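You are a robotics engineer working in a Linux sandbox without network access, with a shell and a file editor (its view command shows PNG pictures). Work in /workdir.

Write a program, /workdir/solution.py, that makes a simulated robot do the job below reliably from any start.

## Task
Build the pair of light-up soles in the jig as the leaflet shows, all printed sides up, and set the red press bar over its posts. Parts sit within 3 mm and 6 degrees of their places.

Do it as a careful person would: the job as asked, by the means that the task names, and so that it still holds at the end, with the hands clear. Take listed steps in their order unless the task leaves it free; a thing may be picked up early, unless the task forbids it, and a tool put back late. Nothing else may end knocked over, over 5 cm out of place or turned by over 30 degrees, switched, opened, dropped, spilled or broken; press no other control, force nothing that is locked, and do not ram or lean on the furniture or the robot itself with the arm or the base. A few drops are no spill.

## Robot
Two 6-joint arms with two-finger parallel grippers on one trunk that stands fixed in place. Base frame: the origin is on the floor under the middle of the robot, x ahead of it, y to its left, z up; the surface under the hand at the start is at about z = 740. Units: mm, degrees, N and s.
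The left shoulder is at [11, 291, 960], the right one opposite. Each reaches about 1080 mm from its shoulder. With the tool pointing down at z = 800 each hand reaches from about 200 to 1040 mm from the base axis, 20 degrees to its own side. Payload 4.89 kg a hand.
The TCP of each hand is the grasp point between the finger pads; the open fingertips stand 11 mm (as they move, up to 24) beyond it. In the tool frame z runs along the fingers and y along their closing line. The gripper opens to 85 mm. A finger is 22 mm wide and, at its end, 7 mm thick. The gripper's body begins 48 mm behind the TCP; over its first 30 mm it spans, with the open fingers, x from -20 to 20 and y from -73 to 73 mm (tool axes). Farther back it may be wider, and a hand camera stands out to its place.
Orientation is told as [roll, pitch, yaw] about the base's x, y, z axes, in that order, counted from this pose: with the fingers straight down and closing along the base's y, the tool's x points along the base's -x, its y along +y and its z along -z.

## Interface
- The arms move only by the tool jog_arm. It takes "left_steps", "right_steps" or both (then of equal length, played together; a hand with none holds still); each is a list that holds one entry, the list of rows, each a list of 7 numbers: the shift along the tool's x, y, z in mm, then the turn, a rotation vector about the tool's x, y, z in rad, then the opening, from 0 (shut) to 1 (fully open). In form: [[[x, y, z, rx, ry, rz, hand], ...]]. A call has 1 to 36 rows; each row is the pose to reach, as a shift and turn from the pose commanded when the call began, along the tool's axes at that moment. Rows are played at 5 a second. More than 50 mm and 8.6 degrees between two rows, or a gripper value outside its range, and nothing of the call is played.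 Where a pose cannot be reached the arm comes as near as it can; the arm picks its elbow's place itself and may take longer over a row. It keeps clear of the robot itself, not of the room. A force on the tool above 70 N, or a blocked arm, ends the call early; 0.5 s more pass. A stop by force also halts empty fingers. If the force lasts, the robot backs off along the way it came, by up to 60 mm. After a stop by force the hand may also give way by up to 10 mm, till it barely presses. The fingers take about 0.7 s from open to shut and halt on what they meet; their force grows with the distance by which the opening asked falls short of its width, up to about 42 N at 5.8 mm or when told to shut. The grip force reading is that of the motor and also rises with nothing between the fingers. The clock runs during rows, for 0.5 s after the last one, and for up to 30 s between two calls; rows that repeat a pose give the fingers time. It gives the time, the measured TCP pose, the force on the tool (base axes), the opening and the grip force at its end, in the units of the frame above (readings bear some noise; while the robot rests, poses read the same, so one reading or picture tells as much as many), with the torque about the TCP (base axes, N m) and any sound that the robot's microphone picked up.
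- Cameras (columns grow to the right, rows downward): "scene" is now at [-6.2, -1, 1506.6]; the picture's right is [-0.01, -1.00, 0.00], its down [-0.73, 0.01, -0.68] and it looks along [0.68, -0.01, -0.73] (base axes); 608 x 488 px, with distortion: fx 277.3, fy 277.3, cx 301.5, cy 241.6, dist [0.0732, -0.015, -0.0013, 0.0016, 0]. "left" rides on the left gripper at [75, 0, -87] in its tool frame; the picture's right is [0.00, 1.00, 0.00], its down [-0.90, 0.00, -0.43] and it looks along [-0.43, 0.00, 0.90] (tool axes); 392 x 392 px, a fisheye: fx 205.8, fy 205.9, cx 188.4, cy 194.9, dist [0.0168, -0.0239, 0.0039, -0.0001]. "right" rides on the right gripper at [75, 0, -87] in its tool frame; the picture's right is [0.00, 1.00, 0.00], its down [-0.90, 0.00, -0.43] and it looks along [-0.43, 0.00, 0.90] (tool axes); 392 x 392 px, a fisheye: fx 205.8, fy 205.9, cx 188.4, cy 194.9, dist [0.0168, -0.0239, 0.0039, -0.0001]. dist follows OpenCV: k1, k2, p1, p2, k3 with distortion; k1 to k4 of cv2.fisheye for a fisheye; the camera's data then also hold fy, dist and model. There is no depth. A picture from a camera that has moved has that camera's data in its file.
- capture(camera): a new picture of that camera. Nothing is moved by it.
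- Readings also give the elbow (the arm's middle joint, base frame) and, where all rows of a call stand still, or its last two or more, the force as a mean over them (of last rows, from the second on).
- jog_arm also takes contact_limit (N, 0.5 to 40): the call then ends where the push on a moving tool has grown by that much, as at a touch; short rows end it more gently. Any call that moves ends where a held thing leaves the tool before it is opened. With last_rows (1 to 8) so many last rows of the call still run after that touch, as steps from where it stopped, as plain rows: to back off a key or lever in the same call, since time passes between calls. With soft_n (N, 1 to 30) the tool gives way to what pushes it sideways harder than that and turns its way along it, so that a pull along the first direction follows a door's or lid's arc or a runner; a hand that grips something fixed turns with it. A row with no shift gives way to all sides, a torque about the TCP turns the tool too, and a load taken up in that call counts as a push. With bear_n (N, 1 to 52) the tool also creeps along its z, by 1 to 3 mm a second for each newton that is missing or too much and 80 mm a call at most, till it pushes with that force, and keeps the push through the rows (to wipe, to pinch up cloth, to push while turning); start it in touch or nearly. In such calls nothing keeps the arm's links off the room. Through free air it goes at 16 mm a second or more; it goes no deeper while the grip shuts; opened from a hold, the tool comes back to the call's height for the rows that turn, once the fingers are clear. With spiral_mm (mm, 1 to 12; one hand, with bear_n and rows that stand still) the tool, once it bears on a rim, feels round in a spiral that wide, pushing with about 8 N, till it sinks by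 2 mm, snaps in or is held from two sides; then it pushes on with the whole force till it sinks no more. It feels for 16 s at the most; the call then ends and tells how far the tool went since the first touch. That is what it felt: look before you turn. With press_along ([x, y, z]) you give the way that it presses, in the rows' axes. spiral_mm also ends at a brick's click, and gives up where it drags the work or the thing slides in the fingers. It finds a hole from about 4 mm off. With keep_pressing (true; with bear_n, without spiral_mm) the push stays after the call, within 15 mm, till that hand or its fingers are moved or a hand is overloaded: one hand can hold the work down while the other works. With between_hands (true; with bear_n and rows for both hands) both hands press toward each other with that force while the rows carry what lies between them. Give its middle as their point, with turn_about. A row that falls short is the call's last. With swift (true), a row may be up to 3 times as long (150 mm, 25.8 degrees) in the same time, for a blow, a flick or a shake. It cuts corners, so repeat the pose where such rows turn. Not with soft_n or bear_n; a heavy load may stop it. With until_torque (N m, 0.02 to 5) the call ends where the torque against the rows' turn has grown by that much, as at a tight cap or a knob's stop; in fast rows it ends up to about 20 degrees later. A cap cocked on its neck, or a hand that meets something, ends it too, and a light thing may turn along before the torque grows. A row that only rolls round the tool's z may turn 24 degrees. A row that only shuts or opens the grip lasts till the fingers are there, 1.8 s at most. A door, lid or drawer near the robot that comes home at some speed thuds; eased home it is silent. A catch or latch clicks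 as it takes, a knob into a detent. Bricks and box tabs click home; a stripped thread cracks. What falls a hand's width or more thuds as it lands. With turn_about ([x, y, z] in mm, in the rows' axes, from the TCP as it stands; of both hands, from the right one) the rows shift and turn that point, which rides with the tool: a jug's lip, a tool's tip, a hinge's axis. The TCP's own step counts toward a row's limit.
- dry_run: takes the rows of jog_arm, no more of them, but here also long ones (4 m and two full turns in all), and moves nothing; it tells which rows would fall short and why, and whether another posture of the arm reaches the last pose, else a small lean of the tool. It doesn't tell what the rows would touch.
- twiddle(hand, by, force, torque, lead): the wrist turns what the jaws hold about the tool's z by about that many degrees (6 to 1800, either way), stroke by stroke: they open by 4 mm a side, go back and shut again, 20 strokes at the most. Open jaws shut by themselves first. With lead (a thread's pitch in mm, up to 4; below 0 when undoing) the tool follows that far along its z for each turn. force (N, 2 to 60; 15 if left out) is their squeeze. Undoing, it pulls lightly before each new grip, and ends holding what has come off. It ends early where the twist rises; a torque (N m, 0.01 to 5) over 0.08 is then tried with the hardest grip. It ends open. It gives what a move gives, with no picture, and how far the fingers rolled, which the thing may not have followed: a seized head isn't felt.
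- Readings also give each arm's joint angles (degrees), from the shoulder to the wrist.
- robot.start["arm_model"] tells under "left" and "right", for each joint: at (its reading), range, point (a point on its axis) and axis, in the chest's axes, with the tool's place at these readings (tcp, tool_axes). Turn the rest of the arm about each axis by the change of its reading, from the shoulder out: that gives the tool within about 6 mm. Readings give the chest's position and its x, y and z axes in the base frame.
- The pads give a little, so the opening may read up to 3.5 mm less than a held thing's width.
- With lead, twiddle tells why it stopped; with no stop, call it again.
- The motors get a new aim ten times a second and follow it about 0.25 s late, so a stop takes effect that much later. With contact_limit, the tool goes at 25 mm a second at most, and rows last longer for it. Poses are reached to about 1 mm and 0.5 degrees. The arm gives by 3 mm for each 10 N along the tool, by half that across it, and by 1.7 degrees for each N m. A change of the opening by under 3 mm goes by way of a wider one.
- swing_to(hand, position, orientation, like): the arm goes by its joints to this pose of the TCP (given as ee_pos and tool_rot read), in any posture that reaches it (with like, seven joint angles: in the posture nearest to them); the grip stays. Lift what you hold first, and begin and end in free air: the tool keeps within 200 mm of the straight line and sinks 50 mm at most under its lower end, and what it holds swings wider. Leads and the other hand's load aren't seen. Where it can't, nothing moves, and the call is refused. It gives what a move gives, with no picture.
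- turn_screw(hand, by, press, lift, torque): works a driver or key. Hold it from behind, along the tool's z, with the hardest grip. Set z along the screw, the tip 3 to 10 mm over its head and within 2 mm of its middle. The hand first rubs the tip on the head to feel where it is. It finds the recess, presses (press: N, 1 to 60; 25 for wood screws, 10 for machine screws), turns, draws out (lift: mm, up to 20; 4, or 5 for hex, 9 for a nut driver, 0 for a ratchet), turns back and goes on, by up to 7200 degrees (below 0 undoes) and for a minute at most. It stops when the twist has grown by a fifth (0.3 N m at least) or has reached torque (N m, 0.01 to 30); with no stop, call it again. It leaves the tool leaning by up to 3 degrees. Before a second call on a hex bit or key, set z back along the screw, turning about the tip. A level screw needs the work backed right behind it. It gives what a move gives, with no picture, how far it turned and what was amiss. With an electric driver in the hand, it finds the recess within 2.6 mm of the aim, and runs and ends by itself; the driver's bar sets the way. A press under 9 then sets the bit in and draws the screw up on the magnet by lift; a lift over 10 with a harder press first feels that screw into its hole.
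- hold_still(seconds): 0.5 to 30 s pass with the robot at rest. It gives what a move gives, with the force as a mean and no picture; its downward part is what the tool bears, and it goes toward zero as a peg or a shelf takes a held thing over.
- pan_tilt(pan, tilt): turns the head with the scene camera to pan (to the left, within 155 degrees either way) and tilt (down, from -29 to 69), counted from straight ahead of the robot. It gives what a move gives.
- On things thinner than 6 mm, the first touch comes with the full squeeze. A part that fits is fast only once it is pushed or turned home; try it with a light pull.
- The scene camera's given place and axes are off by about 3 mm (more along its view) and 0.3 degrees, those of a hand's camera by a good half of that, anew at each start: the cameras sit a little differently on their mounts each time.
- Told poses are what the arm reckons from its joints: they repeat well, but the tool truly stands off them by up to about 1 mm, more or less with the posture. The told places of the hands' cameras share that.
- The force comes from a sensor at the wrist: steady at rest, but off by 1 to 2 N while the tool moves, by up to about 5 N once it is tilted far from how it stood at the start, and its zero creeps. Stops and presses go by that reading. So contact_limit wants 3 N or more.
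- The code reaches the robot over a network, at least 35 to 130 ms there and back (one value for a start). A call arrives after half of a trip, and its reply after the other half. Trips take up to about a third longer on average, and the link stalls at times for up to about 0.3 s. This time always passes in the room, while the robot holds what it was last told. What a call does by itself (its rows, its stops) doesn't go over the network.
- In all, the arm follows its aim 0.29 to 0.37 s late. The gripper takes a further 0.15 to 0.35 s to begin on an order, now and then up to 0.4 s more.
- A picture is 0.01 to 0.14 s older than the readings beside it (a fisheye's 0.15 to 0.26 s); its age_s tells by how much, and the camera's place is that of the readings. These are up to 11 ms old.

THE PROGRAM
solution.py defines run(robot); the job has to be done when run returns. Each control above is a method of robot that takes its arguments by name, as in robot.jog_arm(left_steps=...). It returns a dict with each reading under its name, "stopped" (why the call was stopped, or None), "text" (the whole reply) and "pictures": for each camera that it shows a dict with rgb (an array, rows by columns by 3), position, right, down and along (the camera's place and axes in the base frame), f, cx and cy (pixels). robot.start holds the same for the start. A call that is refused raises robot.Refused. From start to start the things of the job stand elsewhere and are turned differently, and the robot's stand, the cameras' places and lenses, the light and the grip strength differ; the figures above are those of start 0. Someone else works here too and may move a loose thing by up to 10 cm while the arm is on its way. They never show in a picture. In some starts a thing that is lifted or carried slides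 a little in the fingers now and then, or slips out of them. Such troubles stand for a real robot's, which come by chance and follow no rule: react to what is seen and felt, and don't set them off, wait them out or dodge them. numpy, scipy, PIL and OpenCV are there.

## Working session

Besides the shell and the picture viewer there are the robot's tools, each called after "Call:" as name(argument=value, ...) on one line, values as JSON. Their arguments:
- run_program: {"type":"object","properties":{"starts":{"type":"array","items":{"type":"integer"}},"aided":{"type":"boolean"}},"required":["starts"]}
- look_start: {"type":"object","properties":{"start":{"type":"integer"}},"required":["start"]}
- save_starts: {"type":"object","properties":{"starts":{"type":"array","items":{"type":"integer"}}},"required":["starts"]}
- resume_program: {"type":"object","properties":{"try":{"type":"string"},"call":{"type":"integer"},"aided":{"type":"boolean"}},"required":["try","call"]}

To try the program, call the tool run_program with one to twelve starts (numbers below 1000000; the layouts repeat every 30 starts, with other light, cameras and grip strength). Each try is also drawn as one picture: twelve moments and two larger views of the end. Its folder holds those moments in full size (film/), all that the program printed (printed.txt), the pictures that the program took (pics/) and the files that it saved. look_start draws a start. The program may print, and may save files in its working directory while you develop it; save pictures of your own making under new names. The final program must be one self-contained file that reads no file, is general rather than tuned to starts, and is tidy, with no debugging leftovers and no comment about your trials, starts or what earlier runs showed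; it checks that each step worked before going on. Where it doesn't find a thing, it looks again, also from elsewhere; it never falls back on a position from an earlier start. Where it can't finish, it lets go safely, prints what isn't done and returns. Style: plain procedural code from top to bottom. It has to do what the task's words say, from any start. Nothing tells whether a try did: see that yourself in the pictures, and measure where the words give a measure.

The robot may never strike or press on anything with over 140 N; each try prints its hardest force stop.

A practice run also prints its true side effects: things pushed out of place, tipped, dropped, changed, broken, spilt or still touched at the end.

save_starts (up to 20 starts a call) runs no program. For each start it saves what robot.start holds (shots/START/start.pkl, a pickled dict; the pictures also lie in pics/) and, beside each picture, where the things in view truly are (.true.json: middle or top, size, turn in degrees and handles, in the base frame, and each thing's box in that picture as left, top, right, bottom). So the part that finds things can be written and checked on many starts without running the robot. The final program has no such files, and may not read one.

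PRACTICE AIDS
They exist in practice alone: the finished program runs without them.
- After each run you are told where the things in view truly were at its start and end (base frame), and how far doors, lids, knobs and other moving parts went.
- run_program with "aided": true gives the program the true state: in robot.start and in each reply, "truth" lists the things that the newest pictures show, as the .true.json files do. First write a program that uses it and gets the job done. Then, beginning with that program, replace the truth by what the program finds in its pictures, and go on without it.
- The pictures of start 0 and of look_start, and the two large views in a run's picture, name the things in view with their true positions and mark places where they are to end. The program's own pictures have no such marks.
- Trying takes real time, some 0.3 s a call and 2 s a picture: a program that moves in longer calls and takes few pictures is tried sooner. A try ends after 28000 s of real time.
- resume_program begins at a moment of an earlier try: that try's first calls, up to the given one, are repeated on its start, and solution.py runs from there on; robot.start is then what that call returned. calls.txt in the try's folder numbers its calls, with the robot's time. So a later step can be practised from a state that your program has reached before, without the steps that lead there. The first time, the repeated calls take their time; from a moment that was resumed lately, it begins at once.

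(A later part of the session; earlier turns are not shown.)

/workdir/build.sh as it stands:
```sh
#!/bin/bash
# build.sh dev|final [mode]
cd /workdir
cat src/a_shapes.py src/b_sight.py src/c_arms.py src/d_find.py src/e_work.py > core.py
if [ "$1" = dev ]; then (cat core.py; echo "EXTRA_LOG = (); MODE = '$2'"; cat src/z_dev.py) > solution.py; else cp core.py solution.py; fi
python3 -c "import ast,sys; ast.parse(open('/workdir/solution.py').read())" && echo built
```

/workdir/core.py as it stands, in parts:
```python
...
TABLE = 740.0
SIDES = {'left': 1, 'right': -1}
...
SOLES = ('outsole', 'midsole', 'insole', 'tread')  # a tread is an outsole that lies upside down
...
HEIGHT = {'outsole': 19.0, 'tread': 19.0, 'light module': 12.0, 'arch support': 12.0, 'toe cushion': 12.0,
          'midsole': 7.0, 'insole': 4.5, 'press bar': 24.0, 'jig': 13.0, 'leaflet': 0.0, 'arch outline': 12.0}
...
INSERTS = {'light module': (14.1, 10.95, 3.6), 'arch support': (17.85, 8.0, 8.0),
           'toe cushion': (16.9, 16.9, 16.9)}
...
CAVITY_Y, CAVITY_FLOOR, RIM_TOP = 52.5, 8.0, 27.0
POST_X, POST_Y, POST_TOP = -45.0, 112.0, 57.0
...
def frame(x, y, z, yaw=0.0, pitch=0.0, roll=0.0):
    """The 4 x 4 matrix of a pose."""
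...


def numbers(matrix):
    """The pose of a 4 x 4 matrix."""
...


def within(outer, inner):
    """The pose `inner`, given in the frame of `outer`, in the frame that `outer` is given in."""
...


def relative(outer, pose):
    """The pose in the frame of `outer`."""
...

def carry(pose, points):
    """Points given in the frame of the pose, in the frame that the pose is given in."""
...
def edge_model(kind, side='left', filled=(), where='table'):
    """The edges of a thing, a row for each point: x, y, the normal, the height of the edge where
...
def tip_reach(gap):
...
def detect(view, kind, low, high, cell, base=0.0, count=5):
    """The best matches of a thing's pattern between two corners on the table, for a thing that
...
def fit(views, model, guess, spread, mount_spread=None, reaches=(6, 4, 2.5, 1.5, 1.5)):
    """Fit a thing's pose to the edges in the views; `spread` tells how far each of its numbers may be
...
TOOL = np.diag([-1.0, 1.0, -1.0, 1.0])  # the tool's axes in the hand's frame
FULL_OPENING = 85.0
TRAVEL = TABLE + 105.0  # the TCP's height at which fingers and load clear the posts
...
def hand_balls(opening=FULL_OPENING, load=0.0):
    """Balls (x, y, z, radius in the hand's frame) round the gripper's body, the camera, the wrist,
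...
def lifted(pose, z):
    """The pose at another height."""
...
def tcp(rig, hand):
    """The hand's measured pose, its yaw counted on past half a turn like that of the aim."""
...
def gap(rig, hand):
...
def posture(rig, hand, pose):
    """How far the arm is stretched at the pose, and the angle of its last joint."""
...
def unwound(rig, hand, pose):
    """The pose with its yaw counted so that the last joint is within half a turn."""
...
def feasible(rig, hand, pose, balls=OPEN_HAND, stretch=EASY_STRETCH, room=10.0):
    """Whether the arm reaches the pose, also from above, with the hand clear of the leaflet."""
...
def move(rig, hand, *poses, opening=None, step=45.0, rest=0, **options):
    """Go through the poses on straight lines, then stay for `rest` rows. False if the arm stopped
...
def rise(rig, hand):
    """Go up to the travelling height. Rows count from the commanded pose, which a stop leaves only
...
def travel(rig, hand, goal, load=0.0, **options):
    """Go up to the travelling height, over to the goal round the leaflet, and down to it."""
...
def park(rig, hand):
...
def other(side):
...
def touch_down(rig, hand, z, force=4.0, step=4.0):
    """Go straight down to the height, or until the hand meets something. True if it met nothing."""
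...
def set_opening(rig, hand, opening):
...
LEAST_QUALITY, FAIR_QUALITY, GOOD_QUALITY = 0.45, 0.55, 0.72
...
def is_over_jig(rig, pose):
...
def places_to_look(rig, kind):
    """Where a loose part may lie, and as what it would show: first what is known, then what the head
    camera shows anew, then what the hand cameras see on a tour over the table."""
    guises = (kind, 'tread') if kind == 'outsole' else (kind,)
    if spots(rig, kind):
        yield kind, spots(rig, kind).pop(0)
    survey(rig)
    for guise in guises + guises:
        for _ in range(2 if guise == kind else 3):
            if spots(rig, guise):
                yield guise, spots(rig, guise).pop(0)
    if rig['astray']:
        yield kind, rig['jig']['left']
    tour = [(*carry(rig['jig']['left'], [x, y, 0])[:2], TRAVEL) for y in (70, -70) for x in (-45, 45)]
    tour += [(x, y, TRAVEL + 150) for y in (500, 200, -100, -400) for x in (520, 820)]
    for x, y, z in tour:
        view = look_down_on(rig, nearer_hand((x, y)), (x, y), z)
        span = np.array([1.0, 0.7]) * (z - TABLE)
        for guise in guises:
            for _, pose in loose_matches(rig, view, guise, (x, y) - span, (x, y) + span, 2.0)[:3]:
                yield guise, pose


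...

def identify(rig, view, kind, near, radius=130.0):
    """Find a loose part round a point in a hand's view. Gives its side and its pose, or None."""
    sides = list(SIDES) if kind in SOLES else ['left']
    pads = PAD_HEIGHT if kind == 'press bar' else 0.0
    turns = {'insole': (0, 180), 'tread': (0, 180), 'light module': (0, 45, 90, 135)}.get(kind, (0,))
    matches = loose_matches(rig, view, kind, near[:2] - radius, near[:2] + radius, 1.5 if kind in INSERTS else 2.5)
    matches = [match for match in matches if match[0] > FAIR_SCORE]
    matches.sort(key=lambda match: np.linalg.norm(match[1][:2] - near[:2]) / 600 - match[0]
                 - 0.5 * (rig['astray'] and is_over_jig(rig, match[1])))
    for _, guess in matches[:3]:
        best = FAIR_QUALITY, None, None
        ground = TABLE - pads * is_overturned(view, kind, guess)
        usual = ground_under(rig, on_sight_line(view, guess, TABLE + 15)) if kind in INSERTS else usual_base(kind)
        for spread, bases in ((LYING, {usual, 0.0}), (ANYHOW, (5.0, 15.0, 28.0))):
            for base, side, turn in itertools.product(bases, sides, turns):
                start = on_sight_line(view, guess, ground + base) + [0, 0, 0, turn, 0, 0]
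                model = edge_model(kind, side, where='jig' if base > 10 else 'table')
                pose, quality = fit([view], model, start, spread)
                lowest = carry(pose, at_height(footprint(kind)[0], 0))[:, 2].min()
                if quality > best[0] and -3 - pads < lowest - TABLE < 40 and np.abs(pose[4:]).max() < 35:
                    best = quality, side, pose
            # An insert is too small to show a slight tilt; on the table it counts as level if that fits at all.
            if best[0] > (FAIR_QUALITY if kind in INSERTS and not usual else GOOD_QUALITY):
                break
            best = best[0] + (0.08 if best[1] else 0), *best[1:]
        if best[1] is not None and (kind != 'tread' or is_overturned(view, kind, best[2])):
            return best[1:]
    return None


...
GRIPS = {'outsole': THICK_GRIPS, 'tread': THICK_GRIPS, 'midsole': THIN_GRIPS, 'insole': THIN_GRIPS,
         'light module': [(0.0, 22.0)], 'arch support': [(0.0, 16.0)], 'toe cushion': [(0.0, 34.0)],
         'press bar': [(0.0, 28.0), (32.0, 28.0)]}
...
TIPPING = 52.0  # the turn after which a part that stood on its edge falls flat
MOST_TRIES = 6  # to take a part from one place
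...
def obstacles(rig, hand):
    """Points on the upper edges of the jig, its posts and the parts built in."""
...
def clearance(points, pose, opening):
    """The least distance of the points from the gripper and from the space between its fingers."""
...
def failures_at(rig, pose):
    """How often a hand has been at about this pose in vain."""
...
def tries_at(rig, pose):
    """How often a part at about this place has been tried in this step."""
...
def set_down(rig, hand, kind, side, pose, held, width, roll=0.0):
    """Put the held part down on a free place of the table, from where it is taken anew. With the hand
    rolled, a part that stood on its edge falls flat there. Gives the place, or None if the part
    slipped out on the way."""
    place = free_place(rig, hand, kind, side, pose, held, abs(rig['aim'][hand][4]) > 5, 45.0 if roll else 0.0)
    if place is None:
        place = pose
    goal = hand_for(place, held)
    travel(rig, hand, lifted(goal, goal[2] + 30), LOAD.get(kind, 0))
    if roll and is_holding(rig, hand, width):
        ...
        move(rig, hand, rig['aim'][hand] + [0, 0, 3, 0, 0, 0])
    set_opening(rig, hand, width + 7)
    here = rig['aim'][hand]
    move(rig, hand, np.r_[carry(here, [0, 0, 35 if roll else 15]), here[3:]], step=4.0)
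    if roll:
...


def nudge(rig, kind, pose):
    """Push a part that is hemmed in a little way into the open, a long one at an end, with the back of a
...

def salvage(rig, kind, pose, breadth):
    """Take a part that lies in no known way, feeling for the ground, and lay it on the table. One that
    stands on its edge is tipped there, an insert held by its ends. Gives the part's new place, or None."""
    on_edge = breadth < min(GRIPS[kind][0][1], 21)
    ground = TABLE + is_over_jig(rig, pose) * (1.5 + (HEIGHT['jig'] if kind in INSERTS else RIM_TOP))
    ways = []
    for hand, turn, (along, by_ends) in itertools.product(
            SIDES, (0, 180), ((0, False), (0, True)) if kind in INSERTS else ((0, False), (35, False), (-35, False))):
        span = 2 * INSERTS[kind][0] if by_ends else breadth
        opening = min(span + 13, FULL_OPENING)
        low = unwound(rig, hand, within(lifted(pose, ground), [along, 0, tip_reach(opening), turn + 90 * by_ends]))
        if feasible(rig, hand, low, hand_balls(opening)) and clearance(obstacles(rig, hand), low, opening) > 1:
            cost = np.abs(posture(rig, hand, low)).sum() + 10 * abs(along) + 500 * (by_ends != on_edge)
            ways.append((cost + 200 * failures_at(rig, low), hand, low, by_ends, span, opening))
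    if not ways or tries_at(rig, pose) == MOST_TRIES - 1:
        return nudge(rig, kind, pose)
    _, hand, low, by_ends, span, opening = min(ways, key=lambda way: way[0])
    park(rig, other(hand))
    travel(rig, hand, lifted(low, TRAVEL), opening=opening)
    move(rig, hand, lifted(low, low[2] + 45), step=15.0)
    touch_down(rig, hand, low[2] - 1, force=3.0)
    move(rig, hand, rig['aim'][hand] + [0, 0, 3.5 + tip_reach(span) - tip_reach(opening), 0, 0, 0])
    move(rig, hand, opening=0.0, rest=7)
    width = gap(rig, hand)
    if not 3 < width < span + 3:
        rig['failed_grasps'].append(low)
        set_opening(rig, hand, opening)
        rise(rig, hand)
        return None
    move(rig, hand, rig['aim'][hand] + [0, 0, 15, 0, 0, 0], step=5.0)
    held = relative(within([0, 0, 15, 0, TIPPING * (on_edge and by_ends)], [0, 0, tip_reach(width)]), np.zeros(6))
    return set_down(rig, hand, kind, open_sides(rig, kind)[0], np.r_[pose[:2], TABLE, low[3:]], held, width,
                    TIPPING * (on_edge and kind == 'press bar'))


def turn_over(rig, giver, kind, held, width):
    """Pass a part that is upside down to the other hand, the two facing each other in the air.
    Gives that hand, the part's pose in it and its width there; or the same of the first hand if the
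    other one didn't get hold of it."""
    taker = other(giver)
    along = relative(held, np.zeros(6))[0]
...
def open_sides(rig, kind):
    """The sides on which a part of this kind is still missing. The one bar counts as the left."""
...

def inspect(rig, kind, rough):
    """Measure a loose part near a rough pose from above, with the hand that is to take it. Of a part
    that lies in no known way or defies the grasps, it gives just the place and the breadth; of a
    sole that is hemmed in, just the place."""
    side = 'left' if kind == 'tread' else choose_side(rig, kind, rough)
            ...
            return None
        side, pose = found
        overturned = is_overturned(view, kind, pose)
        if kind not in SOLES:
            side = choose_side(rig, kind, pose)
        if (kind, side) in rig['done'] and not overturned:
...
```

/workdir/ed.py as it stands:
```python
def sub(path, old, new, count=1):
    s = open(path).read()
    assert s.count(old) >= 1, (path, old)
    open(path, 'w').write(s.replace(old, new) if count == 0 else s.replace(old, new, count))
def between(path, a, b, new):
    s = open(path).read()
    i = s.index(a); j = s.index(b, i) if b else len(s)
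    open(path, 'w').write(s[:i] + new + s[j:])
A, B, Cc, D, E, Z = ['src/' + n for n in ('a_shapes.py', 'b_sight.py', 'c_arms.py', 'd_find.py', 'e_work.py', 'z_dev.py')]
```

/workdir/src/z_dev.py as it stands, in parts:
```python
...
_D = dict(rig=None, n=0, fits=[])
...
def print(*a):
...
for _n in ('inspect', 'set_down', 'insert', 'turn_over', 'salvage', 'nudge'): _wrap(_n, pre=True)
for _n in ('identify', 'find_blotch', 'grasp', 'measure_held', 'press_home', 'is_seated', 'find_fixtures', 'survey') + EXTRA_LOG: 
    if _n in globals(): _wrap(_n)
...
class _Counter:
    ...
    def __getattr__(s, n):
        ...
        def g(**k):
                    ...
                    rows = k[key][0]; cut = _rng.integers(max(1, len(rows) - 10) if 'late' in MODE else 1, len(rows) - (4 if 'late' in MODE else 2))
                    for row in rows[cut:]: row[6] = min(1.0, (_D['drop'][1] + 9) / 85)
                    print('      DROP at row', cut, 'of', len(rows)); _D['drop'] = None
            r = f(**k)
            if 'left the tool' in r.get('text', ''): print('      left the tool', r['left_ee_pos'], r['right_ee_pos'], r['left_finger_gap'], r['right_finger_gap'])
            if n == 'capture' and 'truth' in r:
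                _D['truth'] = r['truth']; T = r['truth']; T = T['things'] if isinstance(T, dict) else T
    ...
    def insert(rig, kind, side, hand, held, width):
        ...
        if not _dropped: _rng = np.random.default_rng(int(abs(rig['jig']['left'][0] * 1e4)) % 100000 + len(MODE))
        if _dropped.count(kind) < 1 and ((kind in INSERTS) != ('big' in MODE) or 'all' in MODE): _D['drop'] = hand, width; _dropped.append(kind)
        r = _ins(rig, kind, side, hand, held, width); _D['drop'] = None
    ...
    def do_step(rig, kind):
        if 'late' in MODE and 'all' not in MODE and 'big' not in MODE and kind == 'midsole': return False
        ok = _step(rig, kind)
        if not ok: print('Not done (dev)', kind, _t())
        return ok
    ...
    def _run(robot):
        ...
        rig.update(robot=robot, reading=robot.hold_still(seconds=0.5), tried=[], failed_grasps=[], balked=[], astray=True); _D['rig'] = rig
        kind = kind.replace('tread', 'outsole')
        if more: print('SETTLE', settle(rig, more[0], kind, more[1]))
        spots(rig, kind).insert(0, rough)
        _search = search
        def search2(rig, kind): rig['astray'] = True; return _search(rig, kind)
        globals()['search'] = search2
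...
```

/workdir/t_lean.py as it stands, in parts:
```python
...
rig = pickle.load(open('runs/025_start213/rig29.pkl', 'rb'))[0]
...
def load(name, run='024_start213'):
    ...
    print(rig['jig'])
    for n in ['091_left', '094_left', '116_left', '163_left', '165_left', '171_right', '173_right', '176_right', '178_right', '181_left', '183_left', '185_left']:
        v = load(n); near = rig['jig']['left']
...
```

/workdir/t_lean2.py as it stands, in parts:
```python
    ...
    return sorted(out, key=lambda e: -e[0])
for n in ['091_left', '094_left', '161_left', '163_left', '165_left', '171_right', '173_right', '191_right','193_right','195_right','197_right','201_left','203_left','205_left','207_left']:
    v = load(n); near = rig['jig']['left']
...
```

```bash
cd /workdir && cat > t_lean3.py <<'EOF'
from t_lean import *
import time
def leaning(rig, view, kind):
    matches = []
    for y, yaw in itertools.product((-POST_Y, POST_Y), range(0, 360, 30)):
        slope = frame(*rig['jig']['left']) @ frame(POST_X, y, POST_TOP, yaw, 0, 47) @ frame(0, 0, -TABLE)
        score, pose = detect(dict(view, camera=np.linalg.inv(slope) @ view['camera']), kind, (-75, -50), (75, 0), 4.0, count=1)[0]
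        matches.append((score, numbers(slope @ frame(*pose))))
    out = []
    for score, guess in sorted(matches, key=lambda m: -m[0])[:5]:
        fits = [(*fit([view], edge_model(kind, side), within(guess, [0, 0, 0, turn]), (10, 10, 10, 10, 10, 12), reaches=(12, 8, 6, 4, 2.5, 1.5, 1.5)), side) for side in SIDES for turn in (0,)]
        p, q, side = max(fits, key=lambda f: f[1])
        out.append((round(score, 2), round(q, 2), side, within(p, [0, 0, HEIGHT[kind] / 2]).round().astype(int).tolist()))
    return out
for n in ['086_right', '091_left', '094_left', '161_left', '163_left', '165_left', '171_right', '173_right', '209_left', '212_left', '214_left','216_left', '218_left', '220_left', '222_left', '224_left', '227_left', '230_right', '056_right', '061_left']:
    v = load(n); t = time.time(); o = leaning(rig, v, 'outsole')
    print(n, v['camera'][:3, 3], round(time.time() - t, 1)); [print('    ', e) for e in o if e[1] > 0.45]; print('     scores', [e[:2] for e in o])
EOF
python3 t_lean3.py
```

```text
086_right [619.2 153.7 929.9] 3.7
     (0.32, 0.88, 'left', [579, 21, 779, 4, 1, -43])
     (0.31, 0.88, 'left', [579, 21, 779, 4, 1, -43])
     scores [(0.38, 0.25), (0.34, 0.25), (0.32, 0.88), (0.31, 0.23), (0.31, 0.88)]
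091_left [615.9  98.6 930.9] 3.5
     (0.65, 0.87, 'left', [578, 21, 779, 5, 0, -42])
     (0.58, 0.87, 'left', [578, 21, 779, 5, 0, -42])
     (0.55, 0.87, 'left', [578, 21, 779, 5, 0, -42])
     (0.47, 0.87, 'left', [578, 21, 779, 5, 0, -42])
     scores [(0.65, 0.87), (0.58, 0.87), (0.55, 0.87), (0.47, 0.87), (0.44, 0.21)]
094_left [570.8 143.7 931. ] 3.6
     (0.73, 0.9, 'left', [578, 21, 779, 5, 0, -43])
     (0.62, 0.89, 'left', [578, 21, 779, 5, 0, -42])
     scores [(0.73, 0.9), (0.64, 0.33), (0.62, 0.89), (0.51, 0.29), (0.48, 0.19)]
161_left [614.8  46.4 930.8] 3.8
     (0.62, 0.79, 'left', [578, 21, 779, 5, 0, -43])
     (0.53, 0.79, 'left', [578, 21, 779, 5, 0, -42])
     (0.49, 0.79, 'left', [578, 21, 779, 5, 0, -43])
     (0.43, 0.79, 'left', [578, 21, 779, 5, 0, -42])
     scores [(0.62, 0.79), (0.53, 0.79), (0.49, 0.79), (0.43, 0.15), (0.43, 0.79)]
163_left [614.8  99.3 931. ] 3.7
     (0.66, 0.87, 'left', [578, 21, 779, 5, 0, -42])
     (0.58, 0.87, 'left', [578, 21, 779, 5, 0, -42])
     (0.56, 0.87, 'left', [578, 21, 779, 5, 0, -42])
     (0.48, 0.87, 'left', [578, 21, 779, 5, 0, -42])
     scores [(0.66, 0.87), (0.58, 0.87), (0.56, 0.87), (0.48, 0.87), (0.45, 0.23)]
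165_left [569.9 144.  931.1] 3.4
     (0.72, 0.92, 'left', [578, 21, 779, 5, 0, -43])
     (0.62, 0.92, 'left', [578, 21, 779, 5, 0, -43])
     scores [(0.72, 0.92), (0.64, 0.31), (0.62, 0.92), (0.52, 0.31), (0.47, 0.24)]
171_right [600.6  21.  930.2] 3.7
     (0.56, 0.8, 'left', [579, 21, 779, 5, 0, -43])
     (0.49, 0.8, 'left', [579, 21, 779, 5, 0, -43])
     (0.45, 0.6, 'right', [595, 211, 784, 91, -6, 52])
     (0.45, 0.79, 'left', [579, 21, 779, 5, 0, -43])
     scores [(0.56, 0.8), (0.49, 0.8), (0.45, 0.6), (0.45, 0.79), (0.43, 0.26)]
173_right [555.7 -24.9 930. ] 3.5
     (0.52, 0.71, 'left', [579, 21, 779, 5, 0, -43])
     scores [(0.52, 0.71), (0.43, 0.28), (0.32, 0.16), (0.31, 0.15), (0.3, 0.16)]
209_left [569.9 168.7 931.1] 3.6
     (0.69, 0.88, 'left', [578, 21, 779, 5, 0, -43])
     (0.67, 0.87, 'left', [578, 21, 779, 5, 0, -43])
     (0.62, 0.87, 'left', [578, 21, 779, 5, 0, -43])
     scores [(0.69, 0.88), (0.67, 0.87), (0.62, 0.87), (0.49, 0.36), (0.46, 0.21)]
212_left [598.7 227.5 931. ] 3.7
     (0.48, 0.51, 'left', [593, 211, 784, 91, -5, 51])
     scores [(0.48, 0.51), (0.43, 0.19), (0.41, 0.16), (0.37, 0.26), (0.35, 0.15)]
214_left [553.7 273.  930.9] 3.5
     scores [(0.28, 0.4), (0.27, 0.24), (0.27, 0.34), (0.26, 0.19), (0.26, 0.15)]
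216_left [659.8 168.8 930.6] 3.4
     (0.44, 0.66, 'right', [594, 211, 784, 90, -6, 52])
     (0.39, 0.89, 'left', [578, 21, 779, 4, 1, -43])
     scores [(0.44, 0.66), (0.41, 0.24), (0.39, 0.23), (0.39, 0.89), (0.38, 0.31)]
218_left [581.9 219.7 931.1] 3.6
     (0.44, 0.91, 'left', [578, 20, 779, 6, -1, -43])
     (0.44, 0.91, 'left', [578, 20, 778, 6, -1, -43])
     (0.44, 0.51, 'left', [593, 211, 785, 91, -5, 51])
     scores [(0.44, 0.91), (0.44, 0.91), (0.44, 0.51), (0.42, 0.22), (0.4, 0.23)]
220_left [536.9 265.  930.8] 3.5
     (0.36, 0.97, 'left', [578, 20, 779, 5, 0, -43])
     (0.35, 0.96, 'left', [578, 20, 779, 6, 0, -43])
     (0.29, 0.96, 'left', [578, 20, 779, 6, -1, -43])
     scores [(0.36, 0.97), (0.35, 0.96), (0.3, 0.16), (0.29, 0.96), (0.29, 0.2)]
222_left [618.3 153.3 930.9] 3.6
     (0.59, 0.91, 'left', [578, 21, 779, 5, 0, -42])
     (0.54, 0.91, 'left', [578, 21, 780, 5, 0, -42])
     (0.53, 0.91, 'left', [578, 21, 779, 5, 0, -42])
     (0.52, 0.68, 'right', [594, 211, 785, 91, -6, 52])
     scores [(0.59, 0.91), (0.54, 0.91), (0.53, 0.91), (0.52, 0.68), (0.52, 0.21)]
224_left [572.9 198.2 930.8] 3.6
     (0.57, 0.93, 'left', [578, 20, 779, 5, 0, -43])
     (0.57, 0.93, 'left', [578, 20, 779, 5, 0, -43])
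     (0.55, 0.93, 'left', [578, 20, 779, 5, 0, -43])
     scores [(0.57, 0.93), (0.57, 0.93), (0.55, 0.93), (0.48, 0.25), (0.41, 0.39)]
227_left [569.5  29.2 930.9] 3.6
     (0.61, 0.86, 'left', [578, 21, 780, 5, 0, -43])
     (0.52, 0.86, 'left', [578, 21, 780, 5, 0, -43])
     (0.49, 0.86, 'left', [578, 21, 780, 5, 0, -43])
     scores [(0.61, 0.86), (0.52, 0.86), (0.49, 0.22), (0.49, 0.86), (0.41, 0.2)]
230_right [581.3  18.2 929.7] 3.6
     (0.57, 0.81, 'left', [579, 21, 779, 5, 0, -43])
     (0.48, 0.81, 'left', [579, 21, 779, 5, 0, -43])
     scores [(0.57, 0.81), (0.5, 0.24), (0.48, 0.81), (0.46, 0.23), (0.42, 0.22)]
056_right [619.1 154.5 930. ] 3.7
     scores [(0.37, 0.23), (0.34, 0.25), (0.31, 0.22), (0.31, 0.14), (0.29, 0.36)]
061_left [616.   99.  930.8] 3.6
     scores [(0.54, 0.17), (0.31, 0.24), (0.25, 0.19), (0.25, 0.16), (0.24, 0.26)]
```

```bash
cd /workdir && cp -r src src_bak024 && python3 - <<'EOF'
from ed import *
sub(D, '''def identify(rig, view, kind, near, radius=130.0):''', '''def find_leaning(rig, view, kind, near, radius):
    """Find a sole that leans against a post near a point, by its pattern on slopes that fall away from
    the post's top. Gives its side and its pose, or None."""
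    best = LEAST_QUALITY + 0.05, None
    for y in (-POST_Y, POST_Y):
        top, matches = within(rig['jig']['left'], [POST_X, y, POST_TOP]), []
        if np.linalg.norm(top[:2] - near[:2]) > radius:
            continue
        for yaw in range(0, 360, 30):
            slope = frame(*top[:3], yaw, 0, 47) @ frame(0, 0, -TABLE)
            tilted = dict(view, camera=np.linalg.inv(slope) @ view['camera'])
            score, guess = detect(tilted, kind, (-75, -50), (75, 0), 4.0, count=1)[0]
            matches.append((score, numbers(slope @ frame(*guess))))
        for (_, guess), side, turn in itertools.product(
                sorted(matches, key=lambda match: -match[0])[:4], SIDES, (0, 180)):
            pose, quality = fit([view], edge_model(kind, side), within(guess, [0, 0, 0, turn]),
                                np.full(6, 10.0), reaches=(12, 8, 6, 4, 2.5, 1.5, 1.5))
            if quality > best[0] and np.abs(pose[4:]).max() > 12 and 0 < pose[2] - TABLE < POST_TOP:
                best = quality, (side, pose)
    return best[1]


def identify(rig, view, kind, near, radius=130.0):''')
sub(D, '''            return best[1:]
    return None
''', '''            return best[1:]
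    return find_leaning(rig, view, kind, near, radius) if rig['astray'] and kind in SOLES else None
''')
sub(D, '''    if rig['astray']:
        yield kind, rig['jig']['left']
''', '''    if rig['astray']:
        yield kind, rig['jig']['left']
        for guise, (x, y), sign in itertools.product(guises * (kind in SOLES), ((20, 100), (POST_X, 150)), (1, -1)):
            yield guise, within(rig['jig']['left'], [x, sign * y, 0])
''')
sub(E, '''        side, pose = found
        overturned''', '''        side, pose = found
        if kind in SOLES and abs(pose[5]) > 20:
            return from_above(kind, pose)
        overturned''')
sub(E, '''def inspect(rig, kind, rough):
    """Measure a loose part near a rough pose from above, with the hand that is to take it. Of a part
    that lies in no known way or defies the grasps, it gives just the place and the breadth; of a
    sole that is hemmed in, just the place."""''', '''def from_above(kind, pose):
    """The place of a sole that leans, at the height of its lower edge, and its breadth from above."""
    sine, cosine = abs(np.sin(np.radians(pose[5]))), np.cos(np.radians(pose[5]))
    (_, waist), (_, ball), _ = GRIPS[kind]
    place = np.r_[carry(pose, [0, 0, HEIGHT[kind] / 2])[:2], max(TABLE, pose[2] - sine * waist / 2), pose[3], 0, 0]
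    return dict(pose=place, breadth=ball * cosine + HEIGHT[kind] * sine)


def inspect(rig, kind, rough):
    """Measure a loose part near a rough pose from above, with the hand that is to take it. Of a part
    that leans, lies in no known way or defies the grasps, it gives just the place and the breadth; of a
    sole that is hemmed in, just the place."""''')
between(E, 'def salvage(', 'def turn_over(', '''def salvage(rig, kind, pose, breadth):
    """Take a part that leans or lies in no known way, feeling for the ground, and lay it on the table. One
    that stands on its edge is tipped there, an insert held by its ends. Gives the part's new place, or None."""
    on_edge = breadth < min(GRIPS[kind][0][1], 21)
    if kind in SOLES:
        grounds = pose[2] + 1.5, max(pose[2], TABLE + RIM_TOP) + 1.5
    else:
        grounds = TABLE + is_over_jig(rig, pose) * (1.5 + (HEIGHT['jig'] if kind in INSERTS else RIM_TOP)),
    holds = ((0, False), (0, True)) if kind in INSERTS else ((0, False), (35, False), (-35, False))
    ways = []
    for hand, turn, (along, by_ends), ground in itertools.product(SIDES, (0, 180), holds, grounds):
        span = 2 * INSERTS[kind][0] if by_ends else breadth
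        opening = min(span + 13, FULL_OPENING)
        low = unwound(rig, hand, within(lifted(pose, ground), [along, 0, tip_reach(opening), turn + 90 * by_ends]))
        if feasible(rig, hand, low, hand_balls(opening)) and clearance(obstacles(rig, hand), low, opening) > 1:
            cost = np.abs(posture(rig, hand, low)).sum() + 10 * abs(along) + 500 * (by_ends != on_edge) + 40 * ground
            ways.append((cost + 200 * failures_at(rig, low), hand, low, by_ends, span, opening))
    if not ways or tries_at(rig, pose) == MOST_TRIES - 1:
        return nudge(rig, kind, pose)
    _, hand, low, by_ends, span, opening = min(ways, key=lambda way: way[0])
    park(rig, other(hand))
    travel(rig, hand, lifted(low, TRAVEL + 15 * (kind in SOLES)), opening=opening)
    move(rig, hand, lifted(low, low[2] + (65 if kind in SOLES else 45)), step=15.0)
    touch_down(rig, hand, low[2] - 1, force=3.0)
    move(rig, hand, rig['aim'][hand] + [0, 0, 3.5 + tip_reach(span) - tip_reach(opening), 0, 0, 0])
    move(rig, hand, opening=0.0, rest=7)
    width = gap(rig, hand)
    if not 2 < width < span + 3:
        rig['failed_grasps'].append(low)
        set_opening(rig, hand, opening)
        rise(rig, hand)
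        return None
    move(rig, hand, rig['aim'][hand] + [0, 0, 15, 0, 0, 0], step=5.0)
    held = relative(within([0, 0, 15, 0, TIPPING * (on_edge and by_ends)], [0, 0, tip_reach(width)]), np.zeros(6))
    upright = on_edge if kind == 'press bar' else kind == 'outsole' and width < HEIGHT[kind] + 5
    return set_down(rig, hand, kind, open_sides(rig, kind)[0], np.r_[pose[:2], TABLE, low[3:]], held,
                    gap(rig, hand) if kind in SOLES else width, TIPPING * upright)


''')
sub(E, '''    set_opening(rig, hand, width + 7)
    here = rig['aim'][hand]
    move(rig, hand, np.r_[carry(here, [0, 0, 35 if roll else 15]), here[3:]], step=4.0)''', '''    set_opening(rig, hand, width + (7 if roll else 16))
    here = rig['aim'][hand]
    move(rig, hand, np.r_[carry(here, [0, 0, 60 if roll else 15]), here[3:]], step=4.0)''')
EOF
grep -n "def between" -A8 ed.py; ./build.sh dev; sed -n 120,136p runs/024_start213/calls.txt
```

```text
5:def between(path, a, b, new):
6-    s = open(path).read()
7-    i = s.index(a); j = s.index(b, i) if b else len(s)
8-    open(path, 'w').write(s[:i] + new + s[j:])
9-A, B, Cc, D, E, Z = ['src/' + n for n in ('a_shapes.py', 'b_sight.py', 'c_arms.py', 'd_find.py', 'e_work.py', 'z_dev.py')]
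built
120 213.8 s capture
121 216.2 s jog_arm
122 216.4 s capture
123 217.4 s jog_arm
124 219.8 s jog_arm
125 221.9 s jog_arm
126 223.3 s jog_arm
127 227.8 s jog_arm
128 228.9 s hold_still
129 231.1 s jog_arm
130 232.8 s jog_arm
131 233.8 s swing_to
132 237.9 s jog_arm
133 238.0 s capture
134 239.9 s jog_arm
135 240.1 s capture
136 242.3 s jog_arm
```

```bash
cd /workdir && python3 - <<'EOF'
from ed import *
sub(Z, "        kind = kind.replace('tread', 'outsole')\n", """        kind = kind.replace('tread', 'outsole')
        if MODE.startswith('resumefresh'):
            rig['aim'] = {}; rig['aim'] = {h: tcp(rig, h) for h in SIDES}; rig['adrift'] = set(SIDES); rig['opening'] = {h: 85.0 for h in SIDES}
            rough = rig['jig']['left']
""")
sub(Z, "for _n in ('identify', 'find_blotch',", "for _n in ('identify', 'find_leaning', 'find_blotch',")
EOF
./build.sh dev resumefresh:025_start213:29
```

```text
built
```

Call:
resume_program(try="024_start213", call=133, aided=true)

```text
start 213: the program ran to its end; ended at 376 s after 65 calls; force stops 0; side effects: none; picture: runs/026_start213/film.png
truly, at the start (base frame, mm): left outsole middle [556.0, -99.0, 749.0], turned -90.0 degrees; light module middle [794.0, 212.0, 746.0], turned -88.0 degrees; arch support middle [735.0, 94.0, 746.0], turned 21.0 degrees; toe cushion middle [828.0, -303.0, 746.0], turned -17.0 degrees; left midsole middle [660.0, 454.0, 759.0], turned -60.0 degrees; left insole middle [549.0, -302.0, 758.0], turned -85.0 degrees; right outsole middle [585.0, 306.0, 749.0], turned 106.0 degrees; light module middle [726.0, 289.0, 746.0], turned -100.0 degrees; arch support middle [798.0, 106.0, 746.0], turned -1.0 degrees; toe cushion middle [520.0, -421.0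, 746.0], turned 142.0 degrees; right midsole middle [538.0, -210.0, 759.0], turned -82.0 degrees; right insole middle [611.0, 533.0, 758.0], turned -57.0 degrees; press bar middle [759.0, -97.0, 752.0], turned 91.0 degrees; leaflet middle [943.0, 138.0, 873.0], turned -90.0 degrees; wooden rest middle [540.0, -256.0, 748.0], turned -83.0 degrees; wooden rest middle [633.0, 492.0, 748.0], turned -58.0 degrees
truly, at the end (base frame, mm): left outsole middle [615.0, 153.0, 757.0], turned -90.0 degrees; light module middle [794.0, 212.0, 746.0], turned -88.0 degrees; arch support middle [735.0, 94.0, 746.0], turned 21.0 degrees; toe cushion middle [828.0, -303.0, 746.0], turned -17.0 degrees; left insole middle [549.0, -302.0, 758.0], turned -85.0 degrees; right outsole middle [616.0, 48.0, 757.0], turned -90.0 degrees; light module middle [726.0, 289.0, 746.0], turned -100.0 degrees; arch support middle [798.0, 106.0, 746.0], turned -1.0 degrees; toe cushion middle [520.0, -421.0, 746.0], turned 142.0 degrees; right midsole middle [538.0, -210.0, 759.0], turned -82.0 degrees; press bar middle [759.0, -97.0, 752.0], turned 91.0 degrees; leaflet middle [943.0, 138.0, 873.0], turned -90.0 degrees; wooden rest middle [540.0, -256.0, 748.0], turned -83.0 degrees
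END ok outsole
END [376s c65] 2 done; views 14 cpu 8
```

```bash
cd /workdir && grep -v "  fit \[" runs/026_start213/log.txt | cut -c1-210 | head -70
```

```text
[239s c1] > inspect [ outsole (614.42 99.75 740.63 0.07 0 0)] {}
[242s c4]   find_leaning [outsole] -> [left (578.36 14.1 772.36 4.95 0.18 -42.3)] 
[242s c4]   identify [outsole] -> [left (578.36 14.1 772.36 4.95 0.18 -42.3)] 
        truth [('left outs', [578.0, 21.0, 779.0], 5.0, 43), ('right out', [595.0, 211.0, 784.0], 97.0, 52)]
[242s c4]   inspect  -> {pose=(577.83 20.47 752.67 4.95 0 0) breadth=66.78} 
[242s c4] > salvage [ outsole (577.83 20.47 752.67 4.95 0 0) 66.78] {}
      move left touch ok (543.1 17.6 766.1 4.9 0.2 -0.1) want (542.96 17.45 765.62 4.95 0 0) F [-0.1, 0.2, 0.6] T [-0.03, 0.03, 0.03] gap 80.3  
      move left  ok (543.3 18.4 775.6 5 0.1 0.6) want  F [-1.0, 3.7, 6.2] T [0.24, 0.23, 0.0] gap 46.7  
[260s c10] > set_down [ left outsole left (577.83 20.47 740 4.95 0 0) (0 0 -36.04 0 0 0) 46.70 0.00] {}
      move left touch STOP (910.6 519.9 765.9 -0 0 -0.1) want (910 520 750 0.07 0 0) F [0.4, 0.2, -0.3] T [-0.03, 0.1, 0.01] gap 46.4  
      move left  ok (910.5 519.8 765.7 -0 0 -0.1) want  F [-0.1, -0.3, -0.1] T [0.02, 0.02, 0.01] gap 62.3  
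[272s c14]   set_down  -> (910 520 740 0.07 0 0) 
[272s c14]   salvage  -> (910 520 740 0.07 0 0) 
[272s c14] > inspect [ outsole (910 520 740 0.07 0 0)] {}
[277s c18]   identify [outsole] -> [left (941.3 502.31 740.82 -15.03 -0.17 0.01)] 
        truth [('left outs', [942.0, 502.0, 749.0], -15.0, 0), ('right out', [595.0, 211.0, 784.0], 97.0, 52)]
[279s c20]   identify [outsole] -> [left (941.29 502.37 740.65 -15.01 -0.15 0.05)] 
        truth [('left outs', [942.0, 502.0, 749.0], -15.0, 0), ('right out', [595.0, 211.0, 784.0], 97.0, 52)]
[279s c20]   inspect  -> {hand=left grip=(-28 0 27.7 0 0 0) width=58.50 opening=67.50 direct=True cost=8.03 kind=outsole side=left pose=(941.29 502.37 740.65 -15.01 -0.15 0.05) view= overturned=False} 
      move left touch ok (914.3 510 768.5 -15.1 -0.1 -0.2) want (914.29 509.66 768.22 -14.99 0 0) F [0.3, 0.1, 0.5] T [-0.02, 0.06, 0.02] gap 67.3  
      move left  ok (914.3 510.1 768.8 -15.1 -0.1 -0.2) want  F [0.2, 0.1, 0.2] T [-0.01, 0.06, 0.01] gap 58.9  
[289s c26]   grasp [] -> (28.06 -0.28 -28.25 0.11 -0.06 0.29) 
[289s c26] > insert [ outsole left left (28.06 -0.28 -28.25 0.11 -0.06 0.29) 58.50] {}
[294s c28]   measure_held [left outsole left] -> (29.49 -0.86 -24.86 -0.73 -5.83 -0.74) 
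      move left bear ok (588.1 152.4 789.8 0.8 5.4 0.2) want  F [-1.5, -1.6, 5.7] T [0.13, -0.19, -0.01] gap 58.3  
      move left bear ok (587.7 152.5 789.9 1 5.7 0.1) want (588.1 152.4 789.8 0.8 5.4 0.2) F [-1.0, -0.5, 3.5] T [0.07, -0.09, 0.02] gap 58.3  
      move left spiral ok (589.1 152.1 786.8 -1.7 7.1 -2.2) want  F [-0.5, -4.9, 8.9] T [-0.17, 0.5, 0.27] gap 58.3  ['the left tool went since the first touch: [1.1, -0.4, -3.1]']
[321s c34]   measure_held [left outsole left] -> (30.35 -1.36 -18.39 -1.76 -18.44 0.27) 
      move left bear ok (590.9 153.5 779.3 2.2 17.8 0.5) want  F [0.2, -2.7, 3.5] T [-0.1, -0.01, 0.01] gap 58.3  
      move left bear ok (590.7 153.3 777 2 17.6 0.1) want (590.9 153.5 779.3 2.2 17.8 0.5) F [2.0, -2.1, 2.5] T [-0.23, -0.01, -0.02] gap 58.3  
[330s c37]   insert  -> True 
      move left  ok (590.7 153.3 776.9 1.9 17.6 0.1) want  F [0.1, 0.7, 0.4] T [-0.11, 0.0, 0.04] gap 63.2  
[339s c44]   is_seated [left outsole left] -> True 
        truth [('left outs', [615.0, 153.0, 757.0], 0.0, 0), ('right out', [610.0, 243.0, 760.0], 156.0, 12)]
[339s c44] > inspect [ outsole (581.76 303.76 740 -162 0 0)] {}
[341s c46]   identify [outsole] -> [right (610.14 241.3 751.37 156.48 4.52 9.19)] 
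        truth [('left outs', [615.0, 153.0, 757.0], 0.0, 0), ('right out', [610.0, 243.0, 760.0], 156.0, 12)]
[344s c48]   identify [outsole] -> [right (610.1 240.99 751.46 156.57 4.69 10.19)] 
        truth [('left outs', [615.0, 153.0, 757.0], 0.0, 0), ('right out', [610.0, 243.0, 760.0], 156.0, 12)]
[344s c48]   inspect  -> {hand=left grip=(-28 0 27.7 180 0 0) width=58.50 opening=67.50 direct=True cost=10.47 kind=outsole side=right pose=(610.1 240.99 751.46 156.57 4.69 10.19) view= overturned=False} 
      move left touch ok (635.5 235.2 780.6 -23.3 -4.5 -10.9) want (635.64 235.24 780.69 -23.48 -4.47 -10.81) F [0.1, -0.2, 0.3] T [0.04, 0.05, 0.0] gap 67.3  
      move left  ok (635.5 235.4 780.8 -23.3 -4.5 -10.9) want  F [-0.2, -0.2, 0.4] T [0.03, 0.02, 0.02] gap 58.9  
[354s c54]   grasp [] -> (-27.85 0.05 -27.81 179.83 -0.06 -0.08) 
[354s c54] > insert [ outsole right left (-27.85 0.05 -27.81 179.83 -0.06 -0.08) 58.50] {}
[360s c56]   measure_held [left outsole right] -> (-26.61 -0.27 -27.93 180.2 0.15 -0.05) 
      move left bear ok (588.1 46.8 776.6 -180.2 0.2 0.2) want  F [-1.3, 0.8, 4.9] T [-0.13, 0.08, 0.01] gap 58.3  
[364s c58]   insert  -> True 
      move left  ok (588.1 46.9 776.6 -180.2 0.2 0.3) want  F [0.3, 0.0, 0.1] T [0.01, 0.03, 0.01] gap 63.5  
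[376s c65]   is_seated [left outsole right] -> True 
        truth [('left outs', [615.0, 153.0, 757.0], 0.0, 0), ('right out', [616.0, 48.0, 757.0], 0.0, 0)]
END ok outsole
LATEST {('left outsole', False): ([578.0, 21.0, 779.0], 5.0, 43), ('right outsole', True): ([595.0, 211.0, 784.0], 97.0, 52), ('left outsole', True): ([615.0, 153.0, 757.0], 0.0, 0), ('right outsole', False): (
END [376s c65] 2 done; views 14 cpu 8
```

```bash
cd /workdir && python3 - <<'EOF'
from ed import *
sub(Z, "                    for row in rows[cut:]:", """                    if 'post' in MODE:
                        _r = _D['rig']; _h = _D['drop'][0]; M = frame(*_r['aim'][_h]) @ TOOL
                        P = np.array([(M @ [*row[:3], 1])[:3] for row in rows]); J = _r['jig'][_h]
                        d = np.abs(np.abs(P[:, 1] - J[1]) - POST_Y - _rng.uniform(-20, 25)); cut = int(d.argmin())
                        if d.min() > 25 or abs(P[cut, 0] - J[0] - POST_X) > 130: cut = len(rows)
                        else:
                            for j in range(cut + 1, min(cut + 4, len(rows))): rows[j][:6] = rows[cut][:6] if _rng.random() < 2 else rows[j][:6]
                            del rows[cut + 4:]; _D['cut'] = numbers(M @ frame(*rows[-1][:3]) @ np.block([[Rotation.from_rotvec(rows[-1][3:6]).as_matrix(), np.zeros((3, 1))], [0, 0, 0, 1]]) @ TOOL); cut += 1
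                    for row in rows[cut:]:""")
sub(Z, "            r = f(**k)\n", """            r = f(**k)
            if _D.pop('cut', None) is not None: r = dict(r, stopped='dev drop')
""")
sub(Z, "        if _dropped.count(kind) < 1 and ((kind in INSERTS) != ('big' in MODE) or 'all' in MODE): _D['drop'] = hand, width; _dropped.append(kind)",
 """        if 'post' in MODE:
            if (kind, side) not in _dropped: _D['drop'] = hand, width; _dropped.append((kind, side))
        elif _dropped.count(kind) < 1 and ((kind in INSERTS) != ('big' in MODE) or 'all' in MODE): _D['drop'] = hand, width; _dropped.append(kind)""")
sub(Z, "        ok = _step(rig, kind)\n", "        if 'post' in MODE and kind not in SOLES: return True\n        ok = _step(rig, kind)\n")
EOF
sed -n 66,95p src/z_dev.py; ./build.sh dev drop_post
```

```text
                if key in k and len(k[key][0]) > 6:
                    rows = k[key][0]; cut = _rng.integers(max(1, len(rows) - 10) if 'late' in MODE else 1, len(rows) - (4 if 'late' in MODE else 2))
                    if 'post' in MODE:
                        _r = _D['rig']; _h = _D['drop'][0]; M = frame(*_r['aim'][_h]) @ TOOL
                        P = np.array([(M @ [*row[:3], 1])[:3] for row in rows]); J = _r['jig'][_h]
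                        d = np.abs(np.abs(P[:, 1] - J[1]) - POST_Y - _rng.uniform(-20, 25)); cut = int(d.argmin())
                        if d.min() > 25 or abs(P[cut, 0] - J[0] - POST_X) > 130: cut = len(rows)
                        else:
                            for j in range(cut + 1, min(cut + 4, len(rows))): rows[j][:6] = rows[cut][:6] if _rng.random() < 2 else rows[j][:6]
                            del rows[cut + 4:]; _D['cut'] = numbers(M @ frame(*rows[-1][:3]) @ np.block([[Rotation.from_rotvec(rows[-1][3:6]).as_matrix(), np.zeros((3, 1))], [0, 0, 0, 1]]) @ TOOL); cut += 1
                    for row in rows[cut:]: row[6] = min(1.0, (_D['drop'][1] + 9) / 85)
                    print('      DROP at row', cut, 'of', len(rows)); _D['drop'] = None
            r = f(**k)
            if _D.pop('cut', None) is not None: r = dict(r, stopped='dev drop')
            if 'left the tool' in r.get('text', ''): print('      left the tool', r['left_ee_pos'], r['right_ee_pos'], r['left_finger_gap'], r['right_finger_gap'])
            if n == 'capture' and 'truth' in r:
                _D['truth'] = r['truth']; T = r['truth']; T = T['things'] if isinstance(T, dict) else T
                J = _D['rig']['jig'].get('left') if _D['rig'] else None
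                for t in T if J is not None else []:
                    d = np.array(t['centre'][:2]) - J[:2]
                    if abs(d[0]) < 100 and abs(d[1]) < 130: _D.setdefault('latest', {})[t['name'], bool(d[1] > 0) or 'bar' in t['name']] = (t['centre'], t['yaw'] + 90, t['tilt'])
            return r
        return g
_run = run
def run(robot):
    try: _run(_Counter(robot))
    finally:
        _pk.dump(_D['fits'], open('fits.pkl', 'wb'))
        print('LATEST', _D.get('latest'))
        print('END', _t(), len(_D['rig']['done']), 'done; views', _D['n'], 'cpu', round(_time.process_time()))
built
```

```bash
cd /workdir && grep -n "MODE = " solution.py
```

```text
1613:EXTRA_LOG = (); MODE = 'drop_post'
```

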